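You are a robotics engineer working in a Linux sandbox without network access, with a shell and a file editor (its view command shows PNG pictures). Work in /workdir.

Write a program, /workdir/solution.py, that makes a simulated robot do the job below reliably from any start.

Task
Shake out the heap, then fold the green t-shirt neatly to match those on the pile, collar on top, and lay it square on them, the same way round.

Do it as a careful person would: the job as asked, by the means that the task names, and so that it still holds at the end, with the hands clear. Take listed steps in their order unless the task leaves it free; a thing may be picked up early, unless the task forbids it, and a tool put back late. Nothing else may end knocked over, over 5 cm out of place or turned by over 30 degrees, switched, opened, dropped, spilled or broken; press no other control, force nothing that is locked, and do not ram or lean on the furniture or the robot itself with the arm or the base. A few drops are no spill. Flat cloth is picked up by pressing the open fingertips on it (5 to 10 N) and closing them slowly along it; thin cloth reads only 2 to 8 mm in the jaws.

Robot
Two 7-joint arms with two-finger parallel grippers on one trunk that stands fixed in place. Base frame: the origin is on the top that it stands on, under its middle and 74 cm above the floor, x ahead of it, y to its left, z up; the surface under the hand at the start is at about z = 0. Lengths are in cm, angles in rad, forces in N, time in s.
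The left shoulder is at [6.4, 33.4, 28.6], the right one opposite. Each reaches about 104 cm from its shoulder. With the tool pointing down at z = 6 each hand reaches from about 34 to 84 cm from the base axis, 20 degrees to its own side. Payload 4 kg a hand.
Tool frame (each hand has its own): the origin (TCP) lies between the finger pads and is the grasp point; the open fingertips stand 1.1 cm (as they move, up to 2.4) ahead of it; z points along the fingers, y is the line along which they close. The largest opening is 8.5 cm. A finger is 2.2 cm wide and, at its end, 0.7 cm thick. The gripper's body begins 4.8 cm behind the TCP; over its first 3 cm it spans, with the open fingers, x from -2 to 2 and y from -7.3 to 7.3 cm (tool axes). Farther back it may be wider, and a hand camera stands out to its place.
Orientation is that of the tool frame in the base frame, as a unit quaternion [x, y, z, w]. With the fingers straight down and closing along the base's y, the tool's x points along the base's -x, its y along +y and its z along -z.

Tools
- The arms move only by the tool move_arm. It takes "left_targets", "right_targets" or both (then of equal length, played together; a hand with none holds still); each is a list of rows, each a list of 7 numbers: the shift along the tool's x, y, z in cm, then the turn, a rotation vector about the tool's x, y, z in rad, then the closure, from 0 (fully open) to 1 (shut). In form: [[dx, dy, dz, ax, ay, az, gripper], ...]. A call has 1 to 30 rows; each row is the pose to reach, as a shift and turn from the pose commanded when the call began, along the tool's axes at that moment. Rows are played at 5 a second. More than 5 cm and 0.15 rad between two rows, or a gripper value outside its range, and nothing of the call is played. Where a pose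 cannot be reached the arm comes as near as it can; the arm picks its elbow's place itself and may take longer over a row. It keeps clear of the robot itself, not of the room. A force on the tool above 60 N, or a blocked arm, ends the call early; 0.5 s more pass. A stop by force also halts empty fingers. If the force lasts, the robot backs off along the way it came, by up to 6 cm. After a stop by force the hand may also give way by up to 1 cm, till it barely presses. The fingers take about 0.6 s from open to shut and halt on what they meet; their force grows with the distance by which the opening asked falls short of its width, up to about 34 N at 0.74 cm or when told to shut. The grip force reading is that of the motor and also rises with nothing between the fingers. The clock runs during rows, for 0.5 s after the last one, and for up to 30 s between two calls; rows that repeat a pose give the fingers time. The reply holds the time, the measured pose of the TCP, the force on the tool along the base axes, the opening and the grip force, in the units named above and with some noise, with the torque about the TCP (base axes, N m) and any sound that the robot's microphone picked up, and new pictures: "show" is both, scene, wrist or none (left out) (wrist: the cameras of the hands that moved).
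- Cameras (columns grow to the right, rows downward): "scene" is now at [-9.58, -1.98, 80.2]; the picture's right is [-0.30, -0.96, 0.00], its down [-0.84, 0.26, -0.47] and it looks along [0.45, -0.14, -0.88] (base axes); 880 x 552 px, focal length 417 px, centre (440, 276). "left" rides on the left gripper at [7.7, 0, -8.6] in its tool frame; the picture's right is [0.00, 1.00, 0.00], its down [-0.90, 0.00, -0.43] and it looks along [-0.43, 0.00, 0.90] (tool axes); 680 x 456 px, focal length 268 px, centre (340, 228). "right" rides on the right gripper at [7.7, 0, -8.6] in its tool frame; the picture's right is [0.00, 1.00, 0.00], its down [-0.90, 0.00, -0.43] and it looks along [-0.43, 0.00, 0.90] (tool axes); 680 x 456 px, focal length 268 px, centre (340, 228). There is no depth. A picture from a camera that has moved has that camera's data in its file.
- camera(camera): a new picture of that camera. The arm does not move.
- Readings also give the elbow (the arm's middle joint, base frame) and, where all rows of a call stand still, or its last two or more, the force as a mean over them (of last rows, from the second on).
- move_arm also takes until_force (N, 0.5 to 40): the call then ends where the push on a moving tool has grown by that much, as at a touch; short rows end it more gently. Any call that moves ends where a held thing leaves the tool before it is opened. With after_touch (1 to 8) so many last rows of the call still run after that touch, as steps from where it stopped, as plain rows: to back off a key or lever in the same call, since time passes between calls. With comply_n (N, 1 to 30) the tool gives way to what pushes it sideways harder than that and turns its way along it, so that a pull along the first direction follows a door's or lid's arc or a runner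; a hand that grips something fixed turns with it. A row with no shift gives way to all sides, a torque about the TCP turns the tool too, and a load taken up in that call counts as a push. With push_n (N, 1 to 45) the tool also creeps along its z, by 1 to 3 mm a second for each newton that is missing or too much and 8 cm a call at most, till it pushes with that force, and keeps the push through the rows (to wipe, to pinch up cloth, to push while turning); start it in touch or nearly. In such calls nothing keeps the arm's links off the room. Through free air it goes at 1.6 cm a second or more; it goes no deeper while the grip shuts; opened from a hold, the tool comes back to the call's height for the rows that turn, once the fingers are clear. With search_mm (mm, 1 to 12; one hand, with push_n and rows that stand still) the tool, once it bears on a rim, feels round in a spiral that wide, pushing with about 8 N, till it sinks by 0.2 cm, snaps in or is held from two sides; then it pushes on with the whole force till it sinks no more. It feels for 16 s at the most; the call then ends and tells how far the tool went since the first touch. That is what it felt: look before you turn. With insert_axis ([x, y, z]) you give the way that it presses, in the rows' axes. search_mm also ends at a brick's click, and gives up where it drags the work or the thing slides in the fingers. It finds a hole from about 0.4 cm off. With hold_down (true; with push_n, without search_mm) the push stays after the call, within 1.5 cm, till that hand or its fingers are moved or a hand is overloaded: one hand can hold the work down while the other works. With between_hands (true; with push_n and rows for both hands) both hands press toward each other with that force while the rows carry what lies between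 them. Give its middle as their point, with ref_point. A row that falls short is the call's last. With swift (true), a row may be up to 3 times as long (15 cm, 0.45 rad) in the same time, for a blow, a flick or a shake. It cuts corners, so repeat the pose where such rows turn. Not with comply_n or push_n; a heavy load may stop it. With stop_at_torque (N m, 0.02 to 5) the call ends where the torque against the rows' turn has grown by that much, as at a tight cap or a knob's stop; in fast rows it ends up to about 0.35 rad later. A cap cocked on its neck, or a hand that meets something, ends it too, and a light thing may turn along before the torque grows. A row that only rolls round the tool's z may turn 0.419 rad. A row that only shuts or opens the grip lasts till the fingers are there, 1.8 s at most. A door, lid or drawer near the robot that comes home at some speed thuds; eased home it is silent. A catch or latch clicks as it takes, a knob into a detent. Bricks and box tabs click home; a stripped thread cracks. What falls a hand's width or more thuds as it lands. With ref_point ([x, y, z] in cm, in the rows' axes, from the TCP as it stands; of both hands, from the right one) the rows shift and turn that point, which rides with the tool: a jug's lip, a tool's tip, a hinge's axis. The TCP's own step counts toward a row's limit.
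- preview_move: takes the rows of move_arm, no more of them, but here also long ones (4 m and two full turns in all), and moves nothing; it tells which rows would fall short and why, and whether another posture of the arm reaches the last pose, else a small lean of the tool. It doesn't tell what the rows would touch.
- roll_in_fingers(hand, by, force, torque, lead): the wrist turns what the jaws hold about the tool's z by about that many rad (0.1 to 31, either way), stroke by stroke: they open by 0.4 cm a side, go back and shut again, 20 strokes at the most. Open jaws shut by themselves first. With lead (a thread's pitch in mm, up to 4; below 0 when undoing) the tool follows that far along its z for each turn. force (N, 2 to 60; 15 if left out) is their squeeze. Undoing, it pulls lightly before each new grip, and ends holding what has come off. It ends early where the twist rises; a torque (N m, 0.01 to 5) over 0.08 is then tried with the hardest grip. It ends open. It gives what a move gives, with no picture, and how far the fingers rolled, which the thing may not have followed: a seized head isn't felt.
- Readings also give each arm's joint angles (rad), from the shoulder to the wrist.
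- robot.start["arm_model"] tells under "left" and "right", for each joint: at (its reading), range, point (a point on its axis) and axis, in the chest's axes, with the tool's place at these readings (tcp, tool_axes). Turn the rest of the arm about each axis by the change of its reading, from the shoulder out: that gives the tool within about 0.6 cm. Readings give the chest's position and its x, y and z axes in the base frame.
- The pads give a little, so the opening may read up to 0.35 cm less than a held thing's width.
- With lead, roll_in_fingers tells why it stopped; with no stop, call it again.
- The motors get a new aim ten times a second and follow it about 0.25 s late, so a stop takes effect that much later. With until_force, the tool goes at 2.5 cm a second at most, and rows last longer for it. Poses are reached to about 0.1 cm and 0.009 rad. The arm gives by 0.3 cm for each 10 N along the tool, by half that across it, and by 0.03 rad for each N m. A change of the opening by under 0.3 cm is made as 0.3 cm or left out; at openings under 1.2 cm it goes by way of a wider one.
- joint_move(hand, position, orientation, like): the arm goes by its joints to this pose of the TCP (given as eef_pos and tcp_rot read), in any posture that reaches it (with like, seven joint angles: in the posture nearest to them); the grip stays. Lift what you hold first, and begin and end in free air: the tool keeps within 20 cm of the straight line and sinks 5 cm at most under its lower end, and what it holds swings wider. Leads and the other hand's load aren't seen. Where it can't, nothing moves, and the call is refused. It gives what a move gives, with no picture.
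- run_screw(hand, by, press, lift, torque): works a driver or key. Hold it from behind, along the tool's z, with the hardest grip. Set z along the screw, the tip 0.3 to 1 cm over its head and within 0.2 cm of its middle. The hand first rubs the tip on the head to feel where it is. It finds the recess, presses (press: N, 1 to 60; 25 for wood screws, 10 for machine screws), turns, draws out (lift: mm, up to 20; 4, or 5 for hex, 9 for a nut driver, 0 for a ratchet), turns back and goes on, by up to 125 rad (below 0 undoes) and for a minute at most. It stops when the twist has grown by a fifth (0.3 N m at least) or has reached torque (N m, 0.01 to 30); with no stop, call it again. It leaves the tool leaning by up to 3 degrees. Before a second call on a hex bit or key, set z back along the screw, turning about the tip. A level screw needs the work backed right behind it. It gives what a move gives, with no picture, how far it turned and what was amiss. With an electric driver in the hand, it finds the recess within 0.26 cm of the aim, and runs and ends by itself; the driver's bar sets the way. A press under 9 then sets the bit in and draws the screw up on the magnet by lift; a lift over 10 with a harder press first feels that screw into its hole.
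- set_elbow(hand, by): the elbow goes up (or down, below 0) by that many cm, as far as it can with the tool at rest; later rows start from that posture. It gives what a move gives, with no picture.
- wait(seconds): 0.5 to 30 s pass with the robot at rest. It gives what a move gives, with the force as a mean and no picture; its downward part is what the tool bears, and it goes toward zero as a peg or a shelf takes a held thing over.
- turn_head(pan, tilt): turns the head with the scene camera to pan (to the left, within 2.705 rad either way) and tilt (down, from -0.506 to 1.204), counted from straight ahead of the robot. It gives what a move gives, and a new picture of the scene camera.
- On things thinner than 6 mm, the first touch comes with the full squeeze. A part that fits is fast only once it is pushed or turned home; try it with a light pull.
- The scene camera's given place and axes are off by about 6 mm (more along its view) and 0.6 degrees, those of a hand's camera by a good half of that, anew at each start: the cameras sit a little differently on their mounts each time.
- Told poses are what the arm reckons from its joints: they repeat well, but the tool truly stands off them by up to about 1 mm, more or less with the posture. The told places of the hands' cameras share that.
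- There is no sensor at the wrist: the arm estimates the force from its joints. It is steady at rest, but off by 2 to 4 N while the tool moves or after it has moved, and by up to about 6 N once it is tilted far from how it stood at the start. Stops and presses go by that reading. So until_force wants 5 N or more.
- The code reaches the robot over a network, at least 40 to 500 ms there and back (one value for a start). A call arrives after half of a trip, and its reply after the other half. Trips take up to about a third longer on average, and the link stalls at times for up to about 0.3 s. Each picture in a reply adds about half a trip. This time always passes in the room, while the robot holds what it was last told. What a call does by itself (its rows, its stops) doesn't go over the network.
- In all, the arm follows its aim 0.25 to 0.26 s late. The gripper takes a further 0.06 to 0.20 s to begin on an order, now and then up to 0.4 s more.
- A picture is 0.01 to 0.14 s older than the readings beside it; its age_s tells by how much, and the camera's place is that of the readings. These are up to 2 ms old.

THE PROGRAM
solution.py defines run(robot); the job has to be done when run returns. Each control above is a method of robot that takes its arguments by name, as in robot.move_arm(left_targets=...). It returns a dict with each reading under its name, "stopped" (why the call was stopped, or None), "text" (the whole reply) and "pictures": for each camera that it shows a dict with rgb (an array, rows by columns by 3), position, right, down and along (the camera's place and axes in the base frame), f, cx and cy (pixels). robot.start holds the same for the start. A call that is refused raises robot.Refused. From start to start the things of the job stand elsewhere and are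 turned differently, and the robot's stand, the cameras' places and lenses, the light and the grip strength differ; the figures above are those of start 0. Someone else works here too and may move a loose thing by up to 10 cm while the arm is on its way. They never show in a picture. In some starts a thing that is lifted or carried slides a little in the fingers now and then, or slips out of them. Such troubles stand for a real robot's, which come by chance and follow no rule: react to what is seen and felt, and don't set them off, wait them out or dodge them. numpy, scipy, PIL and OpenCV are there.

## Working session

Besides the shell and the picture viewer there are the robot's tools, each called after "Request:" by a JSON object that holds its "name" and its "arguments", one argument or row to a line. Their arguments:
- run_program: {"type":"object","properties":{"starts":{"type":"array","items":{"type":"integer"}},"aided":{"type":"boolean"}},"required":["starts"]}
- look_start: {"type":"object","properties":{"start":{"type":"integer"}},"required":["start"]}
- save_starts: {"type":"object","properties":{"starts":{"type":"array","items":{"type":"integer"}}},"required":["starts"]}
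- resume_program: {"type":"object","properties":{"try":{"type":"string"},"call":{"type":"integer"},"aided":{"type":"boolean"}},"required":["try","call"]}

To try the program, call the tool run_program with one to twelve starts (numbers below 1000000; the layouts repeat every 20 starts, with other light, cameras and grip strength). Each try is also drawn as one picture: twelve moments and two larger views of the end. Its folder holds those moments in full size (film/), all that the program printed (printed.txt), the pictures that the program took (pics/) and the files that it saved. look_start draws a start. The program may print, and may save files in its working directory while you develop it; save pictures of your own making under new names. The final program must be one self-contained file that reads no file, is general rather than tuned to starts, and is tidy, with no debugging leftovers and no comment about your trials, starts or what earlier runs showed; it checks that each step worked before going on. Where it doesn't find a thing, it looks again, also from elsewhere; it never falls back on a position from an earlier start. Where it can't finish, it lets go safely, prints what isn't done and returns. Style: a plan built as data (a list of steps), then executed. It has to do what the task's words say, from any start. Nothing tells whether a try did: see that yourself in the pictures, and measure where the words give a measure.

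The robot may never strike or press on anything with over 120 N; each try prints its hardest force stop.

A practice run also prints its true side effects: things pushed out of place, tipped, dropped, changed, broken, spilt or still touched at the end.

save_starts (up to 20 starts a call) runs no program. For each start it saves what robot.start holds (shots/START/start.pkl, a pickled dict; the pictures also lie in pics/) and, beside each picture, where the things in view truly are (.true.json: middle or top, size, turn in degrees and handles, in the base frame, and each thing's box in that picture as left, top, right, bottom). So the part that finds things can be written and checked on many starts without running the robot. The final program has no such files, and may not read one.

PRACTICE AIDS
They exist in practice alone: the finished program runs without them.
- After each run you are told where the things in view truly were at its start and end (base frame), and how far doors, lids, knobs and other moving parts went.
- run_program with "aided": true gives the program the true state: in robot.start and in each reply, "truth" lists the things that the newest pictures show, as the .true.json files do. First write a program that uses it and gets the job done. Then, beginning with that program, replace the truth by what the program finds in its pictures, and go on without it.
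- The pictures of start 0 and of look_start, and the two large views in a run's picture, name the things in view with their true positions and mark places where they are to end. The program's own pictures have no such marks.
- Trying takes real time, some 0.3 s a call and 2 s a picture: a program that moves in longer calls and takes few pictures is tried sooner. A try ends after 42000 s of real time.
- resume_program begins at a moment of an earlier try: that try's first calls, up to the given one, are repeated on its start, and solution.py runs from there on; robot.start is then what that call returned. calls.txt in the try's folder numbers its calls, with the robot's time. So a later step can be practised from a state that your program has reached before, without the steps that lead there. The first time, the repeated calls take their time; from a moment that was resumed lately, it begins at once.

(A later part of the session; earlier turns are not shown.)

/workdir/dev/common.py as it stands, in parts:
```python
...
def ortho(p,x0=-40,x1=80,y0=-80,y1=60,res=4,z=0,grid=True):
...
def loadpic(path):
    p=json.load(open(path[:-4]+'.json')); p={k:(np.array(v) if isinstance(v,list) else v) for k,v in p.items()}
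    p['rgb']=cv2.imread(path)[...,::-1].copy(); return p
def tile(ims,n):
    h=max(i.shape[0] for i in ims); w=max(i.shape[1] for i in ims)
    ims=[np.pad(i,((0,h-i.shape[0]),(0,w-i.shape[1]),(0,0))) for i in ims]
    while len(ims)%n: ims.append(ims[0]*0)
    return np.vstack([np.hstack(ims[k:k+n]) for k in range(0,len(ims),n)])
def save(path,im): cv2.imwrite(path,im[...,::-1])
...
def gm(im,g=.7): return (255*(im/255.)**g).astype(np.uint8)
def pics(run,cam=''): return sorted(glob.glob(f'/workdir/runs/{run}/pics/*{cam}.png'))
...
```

Request:
{"name": "run_program", "arguments": {
  "starts": [0,1,3,7,11,12,14,16,18,9,15,17],
  "aided": true
}}

```text
start 0: the program ran to its end; ended at 40 s after 12 calls; force stops 0; side effects: none; picture: runs/004_start0/film.png
truly, at the start (base frame, cm): green club t-shirt middle [24.3, -17.7, 3.4], its own corners (two of the hem, then the upper outer ends) [[28.8, -11.1, 0.1], [25.2, -17.3, 0.1], [13.7, -15.3, 0.1], [33.7, -18.3, 0.1]], the middle of its top edge [17.0, -23.0, 0.8], 19% lying open; folded green t-shirt middle [42.0, -34.9, 5.2], turned 129.0 degrees; folded green t-shirt middle [40.8, -35.2, 3.1], turned 130.0 degrees; folded green t-shirt middle [41.5, -35.0, 1.0], turned 128.0 degrees
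truly, at the end (base frame, cm): green club t-shirt middle [32.6, -0.9, 0.4], its own corners (two of the hem, then the upper outer ends) [[48.2, -6.2, 0.9], [36.9, 11.2, -12.8], [14.6, 15.2, 0.7], [38.1, -23.0, 0.1]], the middle of its top edge [30.1, -1.5, 0.2], 54% lying open; folded green t-shirt middle [42.0, -34.9, 5.2], turned 129.0 degrees; folded green t-shirt middle [40.8, -35.2, 3.1], turned 130.0 degrees; folded green t-shirt middle [41.5, -35.0, 1.0], turned 128.0 degrees

start 1: the program ran to its end; ended at 53 s after 12 calls; force stops 0; side effects: none; picture: runs/004_start1/film.png
truly, at the start (base frame, cm): green club t-shirt middle [27.8, -10.8, 3.4], its own corners (two of the hem, then the upper outer ends) [[31.5, -3.8, 0.1], [28.5, -10.3, 0.1], [16.9, -9.5, 0.1], [37.1, -10.4, 0.1]], the middle of its top edge [21.0, -16.8, 0.8], 20% lying open; folded green t-shirt middle [45.5, -28.1, 5.2], turned 150.0 degrees; folded green t-shirt middle [44.9, -29.1, 3.1], turned 151.0 degrees; folded green t-shirt middle [45.8, -29.0, 1.0], turned 148.0 degrees
truly, at the end (base frame, cm): green club t-shirt middle [33.5, -3.3, 0.7], its own corners (two of the hem, then the upper outer ends) [[48.0, -9.4, 0.2], [37.5, 10.7, -10.3], [17.6, 14.5, 0.8], [35.6, -23.8, 3.7]], the middle of its top edge [29.6, -3.6, 0.2], 51% lying open; folded green t-shirt middle [45.5, -28.1, 5.2], turned 150.0 degrees; folded green t-shirt middle [44.9, -29.1, 3.1], turned 151.0 degrees; folded green t-shirt middle [45.8, -29.0, 1.0], turned 148.0 degrees

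start 3: the program ran to its end; ended at 42 s after 12 calls; force stops 0; side effects: none; picture: runs/004_start3/film.png
truly, at the start (base frame, cm): green club t-shirt middle [25.9, -8.4, 3.4], its own corners (two of the hem, then the upper outer ends) [[32.9, -4.5, 0.1], [26.8, -8.4, 0.1], [17.5, -1.2, 0.1], [33.9, -13.2, 0.1]], the middle of its top edge [16.9, -9.6, 0.8], 20% lying open; folded green t-shirt middle [34.1, -32.6, 5.2], turned 160.0 degrees; folded green t-shirt middle [33.3, -33.2, 3.1], turned 161.0 degrees; folded green t-shirt middle [34.1, -32.8, 1.0], turned 159.0 degrees
truly, at the end (base frame, cm): green club t-shirt middle [35.6, -5.7, 1.1], its own corners (two of the hem, then the upper outer ends) [[48.9, -9.2, 0.1], [36.8, 11.9, -8.4], [18.1, 7.8, 0.3], [41.6, -25.8, 7.1]], the middle of its top edge [30.7, -8.2, 0.2], 51% lying open; folded green t-shirt middle [34.1, -32.6, 5.2], turned 160.0 degrees; folded green t-shirt middle [33.3, -33.2, 3.1], turned 161.0 degrees; folded green t-shirt middle [34.1, -32.8, 1.0], turned 159.0 degrees

start 7: the program ran to its end; ended at 41 s after 12 calls; force stops 0; side effects: none; picture: runs/004_start7/film.png
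truly, at the start (base frame, cm): green club t-shirt middle [28.4, -11.8, 3.4], its own corners (two of the hem, then the upper outer ends) [[33.9, -6.1, 0.1], [29.3, -11.6, 0.1], [18.3, -7.6, 0.1], [37.5, -14.0, 0.1]], the middle of its top edge [20.3, -15.8, 0.8], 20% lying open; folded green t-shirt middle [46.0, -32.2, 5.2], turned 152.0 degrees; folded green t-shirt middle [45.3, -33.1, 3.1], turned 153.0 degrees; folded green t-shirt middle [46.2, -33.0, 1.0], turned 151.0 degrees
truly, at the end (base frame, cm): green club t-shirt middle [33.3, -2.2, 0.9], its own corners (two of the hem, then the upper outer ends) [[48.1, -11.2, 0.2], [39.0, 9.7, -10.5], [15.8, 14.8, 1.0], [37.9, -22.6, 1.4]], the middle of its top edge [28.4, -2.5, 0.2], 47% lying open; folded green t-shirt middle [46.0, -32.2, 5.2], turned 152.0 degrees; folded green t-shirt middle [45.3, -33.1, 3.1], turned 153.0 degrees; folded green t-shirt middle [46.2, -33.0, 1.0], turned 151.0 degrees

start 11: the program ran to its end; ended at 52 s after 12 calls; force stops 0; side effects: none; picture: runs/004_start11/film.png
truly, at the start (base frame, cm): green club t-shirt middle [29.6, -14.3, 3.4], its own corners (two of the hem, then the upper outer ends) [[32.3, -6.8, 0.1], [30.2, -13.7, 0.1], [18.6, -14.4, 0.1], [38.8, -12.6, 0.1]], the middle of its top edge [23.7, -21.2, 0.8], 20% lying open; folded green t-shirt middle [51.0, -27.7, 5.2], turned 121.0 degrees; folded green t-shirt middle [49.6, -27.6, 3.1], turned 122.0 degrees; folded green t-shirt middle [50.6, -27.9, 1.0], turned 120.0 degrees
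truly, at the end (base frame, cm): green club t-shirt middle [29.5, 4.2, 0.3], its own corners (two of the hem, then the upper outer ends) [[47.1, -7.3, 0.2], [37.7, 10.0, -13.9], [15.8, 23.8, 1.3], [31.5, -15.3, 0.8]], the middle of its top edge [24.8, 3.8, 0.2], 54% lying open; folded green t-shirt middle [51.0, -27.7, 5.2], turned 121.0 degrees; folded green t-shirt middle [49.6, -27.6, 3.1], turned 122.0 degrees; folded green t-shirt middle [50.6, -27.9, 1.0], turned 120.0 degrees; pressure gauge middle [-2.5, 37.9, 1.0], turned 143.0 degrees

start 12: the program ran to its end; ended at 51 s after 12 calls; force stops 0; side effects: none; picture: runs/004_start12/film.png
truly, at the start (base frame, cm): green club t-shirt middle [27.5, -11.6, 3.4], its own corners (two of the hem, then the upper outer ends) [[30.7, -4.3, 0.1], [28.3, -11.1, 0.1], [16.6, -11.1, 0.1], [36.8, -10.5, 0.1]], the middle of its top edge [21.3, -18.1, 0.8], 20% lying open; folded green t-shirt middle [42.3, -28.6, 5.2], turned 162.0 degrees; folded green t-shirt middle [41.5, -29.2, 3.1], turned 163.0 degrees; folded green t-shirt middle [42.2, -28.8, 1.0], turned 161.0 degrees
truly, at the end (base frame, cm): green club t-shirt middle [32.9, -2.6, 1.2], its own corners (two of the hem, then the upper outer ends) [[48.6, -10.2, 0.2], [38.1, 9.9, -9.6], [17.1, 15.6, 1.0], [33.6, -21.9, 6.3]], the middle of its top edge [31.1, -2.6, 0.2], 48% lying open; folded green t-shirt middle [42.3, -28.6, 5.2], turned 162.0 degrees; folded green t-shirt middle [41.5, -29.2, 3.1], turned 163.0 degrees; folded green t-shirt middle [42.2, -28.8, 1.0], turned 161.0 degrees

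start 14: the program ran to its end; ended at 47 s after 12 calls; force stops 0; side effects: none; picture: runs/004_start14/film.png
truly, at the start (base frame, cm): green club t-shirt middle [25.7, -14.2, 3.4], its own corners (two of the hem, then the upper outer ends) [[27.8, -6.4, 0.1], [26.4, -13.5, 0.1], [14.8, -15.2, 0.1], [34.8, -11.7, 0.1]], the middle of its top edge [20.4, -21.5, 0.8], 20% lying open; folded green t-shirt middle [35.7, -33.7, 5.2], turned 154.0 degrees; folded green t-shirt middle [35.0, -34.5, 3.1], turned 155.0 degrees; folded green t-shirt middle [35.9, -34.3, 1.0], turned 153.0 degrees
truly, at the end (base frame, cm): green club t-shirt middle [53.4, -18.7, 2.7], its own corners (two of the hem, then the upper outer ends) [[53.8, -19.1, 2.3], [53.5, -31.8, 0.2], [43.9, -17.5, 0.6], [43.1, -26.5, 7.5]], the middle of its top edge [53.4, -13.6, 3.6], 23% lying open; folded green t-shirt middle [35.7, -33.7, 5.2], turned 154.0 degrees; folded green t-shirt middle [35.0, -34.5, 3.1], turned 155.0 degrees; folded green t-shirt middle [35.9, -34.3, 1.0], turned 153.0 degrees; pressure gauge middle [-2.5, 37.9, 1.0], turned 143.0 degrees

start 16: the program ran to its end; ended at 39 s after 12 calls; force stops 0; side effects: ts shirt on the floor; picture: runs/004_start16/film.png
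truly, at the start (base frame, cm): green club t-shirt middle [28.4, -9.5, 3.4], its own corners (two of the hem, then the upper outer ends) [[34.6, -4.3, 0.1], [29.4, -9.3, 0.1], [18.9, -4.1, 0.1], [37.2, -12.6, 0.1]], the middle of its top edge [19.9, -12.5, 0.8], 20% lying open; folded green t-shirt middle [40.4, -26.4, 5.2], turned 143.0 degrees; folded green t-shirt middle [39.9, -27.7, 3.1], turned 144.0 degrees; folded green t-shirt middle [40.6, -27.5, 1.0], turned 141.0 degrees
truly, at the end (base frame, cm): folded green t-shirt middle [38.0, -26.7, 5.2], turned 136.0 degrees; folded green t-shirt middle [38.6, -28.9, 3.1], turned 143.0 degrees; folded green t-shirt middle [39.6, -28.7, 1.0], turned 141.0 degrees; pressure gauge middle [-2.5, 37.9, 1.0], turned 143.0 degrees

start 18: the program ran to its end; ended at 45 s after 12 calls; force stops 0; side effects: none; picture: runs/004_start18/film.png
truly, at the start (base frame, cm): green club t-shirt middle [26.4, -5.8, 3.4], its own corners (two of the hem, then the upper outer ends) [[29.5, 1.5, 0.1], [27.1, -5.3, 0.1], [15.5, -5.4, 0.1], [35.7, -4.6, 0.1]], the middle of its top edge [20.2, -12.4, 0.8], 20% lying open; folded green t-shirt middle [40.9, -30.0, 5.2], turned 154.0 degrees; folded green t-shirt middle [40.2, -30.9, 3.1], turned 155.0 degrees; folded green t-shirt middle [41.1, -30.7, 1.0], turned 153.0 degrees
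truly, at the end (base frame, cm): green club t-shirt middle [33.3, -4.9, 1.7], its own corners (two of the hem, then the upper outer ends) [[47.9, -6.7, 0.5], [34.3, 14.0, -7.2], [16.8, 7.6, 0.1], [41.9, -26.1, 6.6]], the middle of its top edge [32.2, -8.3, 0.2], 54% lying open; folded green t-shirt middle [40.9, -30.0, 5.2], turned 154.0 degrees; folded green t-shirt middle [40.2, -30.9, 3.1], turned 155.0 degrees; folded green t-shirt middle [41.1, -30.7, 1.0], turned 153.0 degrees; pressure gauge middle [-2.5, 37.9, 1.0], turned 143.0 degrees

start 9: the program ran to its end; ended at 50 s after 12 calls; force stops 0; side effects: ts shirt on the floor; picture: runs/004_start9/film.png
truly, at the start (base frame, cm): green club t-shirt middle [25.0, -17.0, 3.4], its own corners (two of the hem, then the upper outer ends) [[28.7, -9.9, 0.1], [25.8, -16.5, 0.1], [14.1, -15.6, 0.1], [34.3, -16.6, 0.1]], the middle of its top edge [18.2, -23.0, 0.8], 20% lying open; folded green t-shirt middle [43.7, -25.0, 5.2], turned 141.0 degrees; folded green t-shirt middle [43.1, -26.2, 3.1], turned 142.0 degrees; folded green t-shirt middle [43.8, -25.9, 1.0], turned 139.0 degrees
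truly, at the end (base frame, cm): folded green t-shirt middle [42.2, -26.1, 5.2], turned 144.0 degrees; folded green t-shirt middle [41.9, -27.2, 3.1], turned 144.0 degrees; folded green t-shirt middle [44.6, -27.9, 1.0], turned 142.0 degrees

start 15: the program ran to its end; ended at 51 s after 12 calls; force stops 0; side effects: none; picture: runs/004_start15/film.png
truly, at the start (base frame, cm): green club t-shirt middle [25.6, -14.1, 3.4], its own corners (two of the hem, then the upper outer ends) [[28.5, -6.6, 0.1], [26.4, -13.5, 0.1], [14.7, -14.0, 0.1], [34.9, -12.6, 0.1]], the middle of its top edge [19.7, -20.8, 0.8], 20% lying open; folded green t-shirt middle [41.5, -25.8, 5.2], turned 157.0 degrees; folded green t-shirt middle [40.7, -26.5, 3.1], turned 158.0 degrees; folded green t-shirt middle [41.6, -26.3, 1.0], turned 155.0 degrees
truly, at the end (base frame, cm): green club t-shirt middle [32.6, -0.9, 0.6], its own corners (two of the hem, then the upper outer ends) [[46.6, -7.1, 0.1], [36.5, 10.8, -12.9], [16.3, 16.9, 0.1], [36.3, -22.7, 6.3]], the middle of its top edge [31.6, -1.7, 0.2], 52% lying open; folded green t-shirt middle [42.1, -26.5, 5.2], turned 157.0 degrees; folded green t-shirt middle [41.1, -26.9, 3.1], turned 156.0 degrees; folded green t-shirt middle [41.6, -26.4, 1.0], turned 155.0 degrees; pressure gauge middle [-2.5, 37.9, 1.0], turned 143.0 degrees

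start 17: the program ran to its end; ended at 48 s after 12 calls; force stops 0; side effects: none; picture: runs/004_start17/film.png
truly, at the start (base frame, cm): green club t-shirt middle [25.0, -4.0, 3.4], its own corners (two of the hem, then the upper outer ends) [[31.0, 1.3, 0.1], [25.9, -3.8, 0.1], [15.4, 1.1, 0.1], [33.9, -7.0, 0.1]], the middle of its top edge [16.6, -7.2, 0.8], 20% lying open; folded green t-shirt middle [41.2, -30.8, 5.2], turned 131.0 degrees; folded green t-shirt middle [40.1, -31.2, 3.1], turned 132.0 degrees; folded green t-shirt middle [40.8, -31.0, 1.0], turned 130.0 degrees
truly, at the end (base frame, cm): green club t-shirt middle [34.4, -5.0, 1.5], its own corners (two of the hem, then the upper outer ends) [[49.0, -7.7, 0.2], [34.9, 13.7, -7.8], [18.0, 7.9, 0.7], [41.2, -26.9, 6.9]], the middle of its top edge [31.9, -8.3, 0.2], 53% lying open; folded green t-shirt middle [41.2, -30.8, 5.2], turned 131.0 degrees; folded green t-shirt middle [40.1, -31.2, 3.1], turned 132.0 degrees; folded green t-shirt middle [40.8, -31.0, 1.0], turned 130.0 degrees; pressure gauge middle [-2.5, 37.9, 1.0], turned 143.0 degrees
```

```bash
cd /workdir/dev; python3 - <<'E'
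from common import *
S=(0,1,3,7,11,12,14,16,18,9,15,17)
ims=[]
for i in S:
    p=loadpic(pics(f'004_start{i}','scene')[-3]); im=gm(p['rgb'][:440,150:700]); cv2.putText(im,str(i),(5,25),0,1,(255,0,0),2); ims.append(cv2.resize(im,None,fx=.8,fy=.8,interpolation=cv2.INTER_AREA))
save('../pics/v.png',tile(ims,4))
ims=[]
for i in S:
    p=loadpic(pics(f'004_start{i}','scene')[-1]); im=gm(ortho(p,0,65,-42,35,res=5.5)); cv2.putText(im,str(i),(25,45),0,1,(255,0,0),2); ims.append(im)
save('../pics/w.png',tile(ims,4))
E
cat ../runs/004_start0/log.txt | cut -c1-170; for i in 0 1 3 7 11 12 14 16 18 9 15 17; do grep variant ../runs/004_start$i/log.txt; grep -A2 -E "^\[(down|shut|stretch)" ../runs/004_start$i/log.txt | grep -oE "^\[[a-z]+\] t=[0-9.]+ real=[0-9]+| F=.*w=[0-9.]+" | tr -d '\n'; echo; done
```

```text
variant 0 2.5 0.0 False
like [1.56 0.48 0.   1.34 0.22 1.33 1.5 ] 0.0
[jump] t=3.4 real=7 stop=None 
    left p=[13.07, -16.5, 27.98] F=[1.4, 0.4, 1.2] w=8.51 g=0.0 q=[1.522, 0.476, -0.054, 1.344, 0.241, 1.333, 1.482]
    T [24.3, -17.7, 3.4] [[28.8, -11.1, 0.1], [25.2, -17.3, 0.1], [13.7, -15.3, 0.1], [33.7, -18.3, 0.1]] [17.0, -23.0, 0.8] 0.19
like [ 0.41  0.22  0.    1.72 -0.06  1.4  -0.29] 0.01
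[jump] t=11.2 real=25 stop=None 
    right p=[34.96, -18.12, 28.04] F=[0.1, 0.2, 1.2] w=8.51 g=0.0 q=[0.386, 0.223, -0.033, 1.716, -0.056, 1.401, -0.298]
    T [24.3, -17.7, 3.4] [[28.8, -11.1, 0.1], [25.2, -17.3, 0.1], [13.7, -15.3, 0.1], [33.7, -18.3, 0.1]] [17.0, -23.0, 0.8] 0.19
[] t=12.7 real=31 stop=None 
    left p=[10.37, -16.6, 15.19] F=[1.5, -0.2, 2.6] w=2.53 g=0.1 q=[1.583, 0.607, -0.04, 1.562, 0.274, 1.011, 1.339] 
    right p=[37.67, -17.96, 15.15] F=[-0.2, -0.9, 0.7] w=2.5 g=0.0 q=[0.368, 0.445, -0.03, 1.864, -0.054, 1.038, -0.258]
    T [24.3, -17.7, 3.4] [[28.8, -11.1, 0.1], [25.2, -17.3, 0.1], [13.7, -15.3, 0.1], [33.7, -18.3, 0.1]] [17.0, -23.0, 0.8] 0.19
[down] t=14.6 real=62 stop=None 
    left p=[13.05, -16.61, 2.74] F=[0.3, -2.9, 5.8] w=2.53 g=0.3 q=[1.559, 0.806, 0.005, 1.667, 0.319, 0.698, 1.304] 
    right p=[35.07, -18.04, 2.64] F=[0.6, -0.1, 6.3] w=2.5 g=0.1 q=[0.384, 0.67, -0.04, 2.053, -0.066, 0.623, -0.251]
    T [24.3, -17.7, 3.3] [[28.8, -11.1, 0.1], [25.2, -17.3, 0.1], [13.7, -15.5, 0.1], [33.6, -18.3, 0.1]] [17.0, -23.0, 0.8] 0.19
[shut] t=18.2 real=196 stop=None 
    left p=[13.12, -16.65, 2.77] F=[0.6, -1.0, 7.7] w=0.38 g=33.4 q=[1.562, 0.803, 0.009, 1.677, 0.326, 0.684, 1.297] 
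    right p=[35.05, -18.12, 2.64] F=[-1.1, 0.0, 7.7] w=0.26 g=33.7 q=[0.377, 0.667, -0.044, 2.058, -0.07, 0.618, -0.248]
    T [24.3, -17.7, 3.3] [[28.8, -11.1, 0.1], [25.2, -17.3, 0.1], [13.8, -16.5, 0.1], [33.2, -18.5, 0.1]] [17.0, -23.0, 0.8] 0.19
[lift] t=21.9 real=341 stop=None 
    left p=[24.13, 12.33, 45.86] F=[-0.5, -0.1, 0.8] w=0.35 g=33.8 q=[1.054, -0.08, 0.18, 1.449, 0.019, 1.778, 1.524] 
    right p=[37.7, -16.5, 45.91] F=[0.4, 1.5, -1.8] w=0.19 g=33.9 q=[0.581, 0.117, 0.12, 1.246, -0.009, 1.78, -1.6]
    T [31.4, -0.4, 28.9] [[37.2, -13.3, 9.9], [24.7, 14.2, 12.4], [24.1, 12.5, 43.1], [38.3, -16.6, 41.2]] [23.8, 0.5, 29.2] 0.23
[stretch] t=27.0 real=514 stop=stopped in row 20 (left hand): the force on the tool changed by as much as was asked; the commanded pose now lies on the row's line, as far
    left p=[20.57, 20.28, 45.98] F=[2.0, -5.2, 0.4] w=0.35 g=33.3 q=[1.091, -0.283, 0.229, 1.593, 0.068, 1.827, 1.532] 
    right p=[41.42, -24.15, 45.92] F=[-0.1, 4.1, 0.2] w=0.19 g=33.8 q=[0.408, 0.134, 0.213, 1.225, -0.035, 1.785, -1.335]
    ! stopped in row 20 (left hand): the force on the tool changed by as much as was asked; the commanded pose now lies on the row's line, as far along as the tool got
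    T [31.6, -0.1, 35.2] [[37.0, -13.0, 15.8], [25.8, 14.2, 16.4], [20.5, 20.4, 43.2], [41.2, -23.1, 42.2]] [30.7, -0.3, 35.5] 0.14
[shake] t=30.6 real=642 stop=None 
    left p=[20.98, 19.43, 46.0] F=[1.7, -1.3, 0.3] w=0.35 g=34.1 q=[1.082, -0.257, 0.222, 1.576, 0.063, 1.824, 1.536] 
    right p=[40.98, -23.33, 45.91] F=[-1.8, 1.4, -0.7] w=0.19 g=33.2 q=[0.412, 0.129, 0.18, 1.234, -0.024, 1.782, -1.37]
    T [31.5, -0.2, 34.4] [[37.1, -13.4, 14.9], [25.5, 14.1, 15.5], [20.9, 19.6, 43.2], [40.8, -22.5, 41.9]] [30.4, -0.4, 34.3] 0.14
[head] t=31.9 real=684 stop=None
    T [31.5, -0.1, 34.4] [[37.1, -13.3, 14.8], [25.5, 14.3, 15.5], [20.9, 19.6, 43.2], [40.8, -22.5, 41.9]] [30.4, -0.4, 34.3] 0.14
[lay] t=35.4 real=791 stop=None 
    left p=[17.37, 14.33, 13.06] F=[3.1, -2.2, 0.3] w=0.35 g=33.8 q=[1.239, 0.115, 0.237, 2.452, -0.04, 0.585, 1.419] 
    right p=[40.72, -26.6, 13.05] F=[-0.2, 1.6, 0.2] w=0.19 g=34.2 q=[0.305, 0.361, 0.166, 2.079, -0.094, 0.709, -1.21]
    T [33.8, -1.9, 4.9] [[48.2, -6.4, 0.8], [36.2, 12.3, -10.5], [17.3, 14.5, 10.2], [41.0, -25.8, 8.9]] [29.7, -4.0, 1.3] 0.44
[release] t=38.5 real=857 stop=None 
    left p=[17.29, 14.31, 34.96] F=[-0.2, -0.5, -0.8] w=4.29 g=0.0 q=[1.302, -0.229, 0.206, 1.915, 0.049, 1.463, 1.283] 
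    right p=[40.84, -26.54, 34.97] F=[-0.9, 0.7, -0.1] w=4.29 g=0.0 q=[0.346, 0.099, 0.187, 1.616, -0.019, 1.428, -1.288]
    T [32.6, -0.9, 0.4] [[48.2, -6.2, 0.9], [36.9, 11.2, -12.8], [14.6, 15.2, 0.7], [38.1, -23.0, 0.1]] [30.1, -1.5, 0.2] 0.54
[head] t=40.1 real=863 stop=None
    T [32.6, -0.9, 0.4] [[48.2, -6.2, 0.9], [36.9, 11.2, -12.8], [14.6, 15.2, 0.7], [38.1, -23.0, 0.1]] [30.1, -1.5, 0.2] 0.54
variant 0 2.5 0.0 False
[down] t=14.6 real=62 F=[0.3, -2.9, 5.8] w=2.53 F=[0.6, -0.1, 6.3] w=2.5[shut] t=18.2 real=196 F=[0.6, -1.0, 7.7] w=0.38 F=[-1.1, 0.0, 7.7] w=0.26[stretch] t=27.0 real=514 F=[2.0, -5.2, 0.4] w=0.35 F=[-0.1, 4.1, 0.2] w=0.19
variant 1 4.0 0.25 False
[down] t=15.1 real=62 F=[-0.9, -0.8, 0.5] w=3.97 F=[0.2, -0.2, 1.8] w=4.03[shut] t=28.0 real=518 F=[0.0, -0.4, 1.0] w=0.43 F=[1.3, 1.0, 1.6] w=0.35[stretch] t=37.0 real=856 F=[0.9, -3.7, 0.0] w=0.43 F=[-1.4, 4.5, -1.5] w=0.32
variant 2 2.5 -0.15 False
[down] t=12.6 real=53 F=[-0.9, 1.3, 6.8] w=2.48 F=[-1.4, 1.0, 8.4] w=2.52[shut] t=20.2 real=386 F=[-1.8, 1.2, 14.0] w=0.71 F=[-0.5, 3.8, 13.9] w=0.65[stretch] t=28.7 real=706 F=[1.5, -3.2, -2.4] w=0.37 F=[-2.3, 4.7, -0.2] w=0.27
variant 3 4.0 0.0 False
[down] t=13.0 real=49 F=[-1.4, 0.5, 4.8] w=4.04 F=[1.1, -1.0, 1.3] w=4.04[shut] t=20.8 real=333 F=[-1.0, -1.3, 4.6] w=0.48 F=[-0.3, 0.8, 5.0] w=0.4[stretch] t=28.0 real=631 F=[0.2, -3.1, 0.0] w=0.48 F=[-0.4, 2.9, -0.2] w=0.36
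variant 4 2.5 0.25 False
[down] t=14.7 real=59 F=[-0.7, -1.3, 3.3] w=2.48 F=[0.2, 1.2, 1.2] w=2.52[shut] t=31.1 real=670 F=[-0.2, -0.7, 4.6] w=0.52 F=[0.1, 1.3, 1.2] w=0.2[stretch] t=40.1 real=922 F=[2.5, -4.6, 0.6] w=0.36 F=[-0.7, 6.0, 1.0] w=0.2
variant 5 4.0 -0.15 False
[down] t=14.9 real=53 F=[-2.1, -1.3, 3.3] w=4.01 F=[0.3, -1.1, 4.9] w=4.08[shut] t=27.5 real=593 F=[-1.2, -2.0, 5.6] w=0.65 F=[0.0, 1.1, 9.2] w=0.37[stretch] t=36.3 real=916 F=[2.1, -4.7, -1.3] w=0.68 F=[-1.8, 3.5, -1.3] w=0.31
variant 6 2.5 0.0 False
[down] t=15.6 real=70 F=[-0.8, 0.5, 3.5] w=2.55 F=[2.3, 0.0, 2.0] w=2.52[shut] t=23.6 real=378 F=[0.3, -0.2, 5.9] w=0.53 F=[0.4, 0.3, 6.2] w=0.25[stretch] t=33.1 real=687 F=[-0.8, -0.6, 0.1] w=0.0 F=[0.6, 1.4, -1.2] w=0.2
variant 7 4.0 0.25 False
[down] t=13.0 real=59 F=[-1.3, 0.7, 3.6] w=4.0 F=[2.8, 2.7, 39.3] w=5.83[shut] t=15.7 real=167 F=[0.1, 0.8, 1.8] w=0.49 F=[8.4, 19.3, 51.4] w=7.52[stretch] t=24.5 real=428 F=[0.4, -1.1, 1.4] w=0.43 F=[0.9, -1.7, 0.3] w=0.0
variant 8 2.5 -0.15 True
[down] t=22.1 real=88 F=[0.1, 2.4, 11.0] w=2.52 F=[-2.7, -2.9, 12.0] w=2.6[shut] t=24.1 real=169 F=[4.0, -0.6, 16.9] w=0.44 F=[-4.9, -3.0, 20.9] w=0.4[stretch] t=32.5 real=409 F=[3.1, -5.9, -0.6] w=0.2 F=[-3.3, 5.0, -1.9] w=0.2
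variant 9 4.0 0.0 True
[down] t=23.6 real=91 F=[-0.7, 2.2, 6.3] w=4.03 F=[-3.7, -0.4, 21.4] w=4.1[shut] t=25.9 real=209 F=[1.5, 1.7, 11.5] w=0.47 F=[-2.5, 6.2, 30.2] w=0.0[stretch] t=34.7 real=479 F=[-0.1, 1.0, -1.1] w=0.4 F=[-1.3, 0.3, 2.2] w=0.0
variant 10 2.5 0.25 True
[down] t=24.3 real=87 F=[-0.3, 1.3, 1.7] w=2.48 F=[0.3, 2.6, 4.6] w=2.52[shut] t=27.7 real=249 F=[0.2, 1.5, 3.6] w=0.15 F=[-1.5, 1.2, 10.9] w=0.18[stretch] t=37.3 real=508 F=[2.6, -3.1, 0.2] w=0.15 F=[-0.4, 4.5, 1.1] w=0.18
variant 11 4.0 -0.15 True
[down] t=19.8 real=79 F=[0.7, 3.8, 10.3] w=4.07 F=[0.0, -0.9, 15.9] w=4.16[shut] t=27.1 real=411 F=[5.8, -0.2, 20.2] w=0.32 F=[-3.9, -0.2, 27.6] w=0.32[stretch] t=35.4 real=742 F=[4.0, -5.0, -0.2] w=0.32 F=[-0.5, 4.4, 1.4] w=0.27
```

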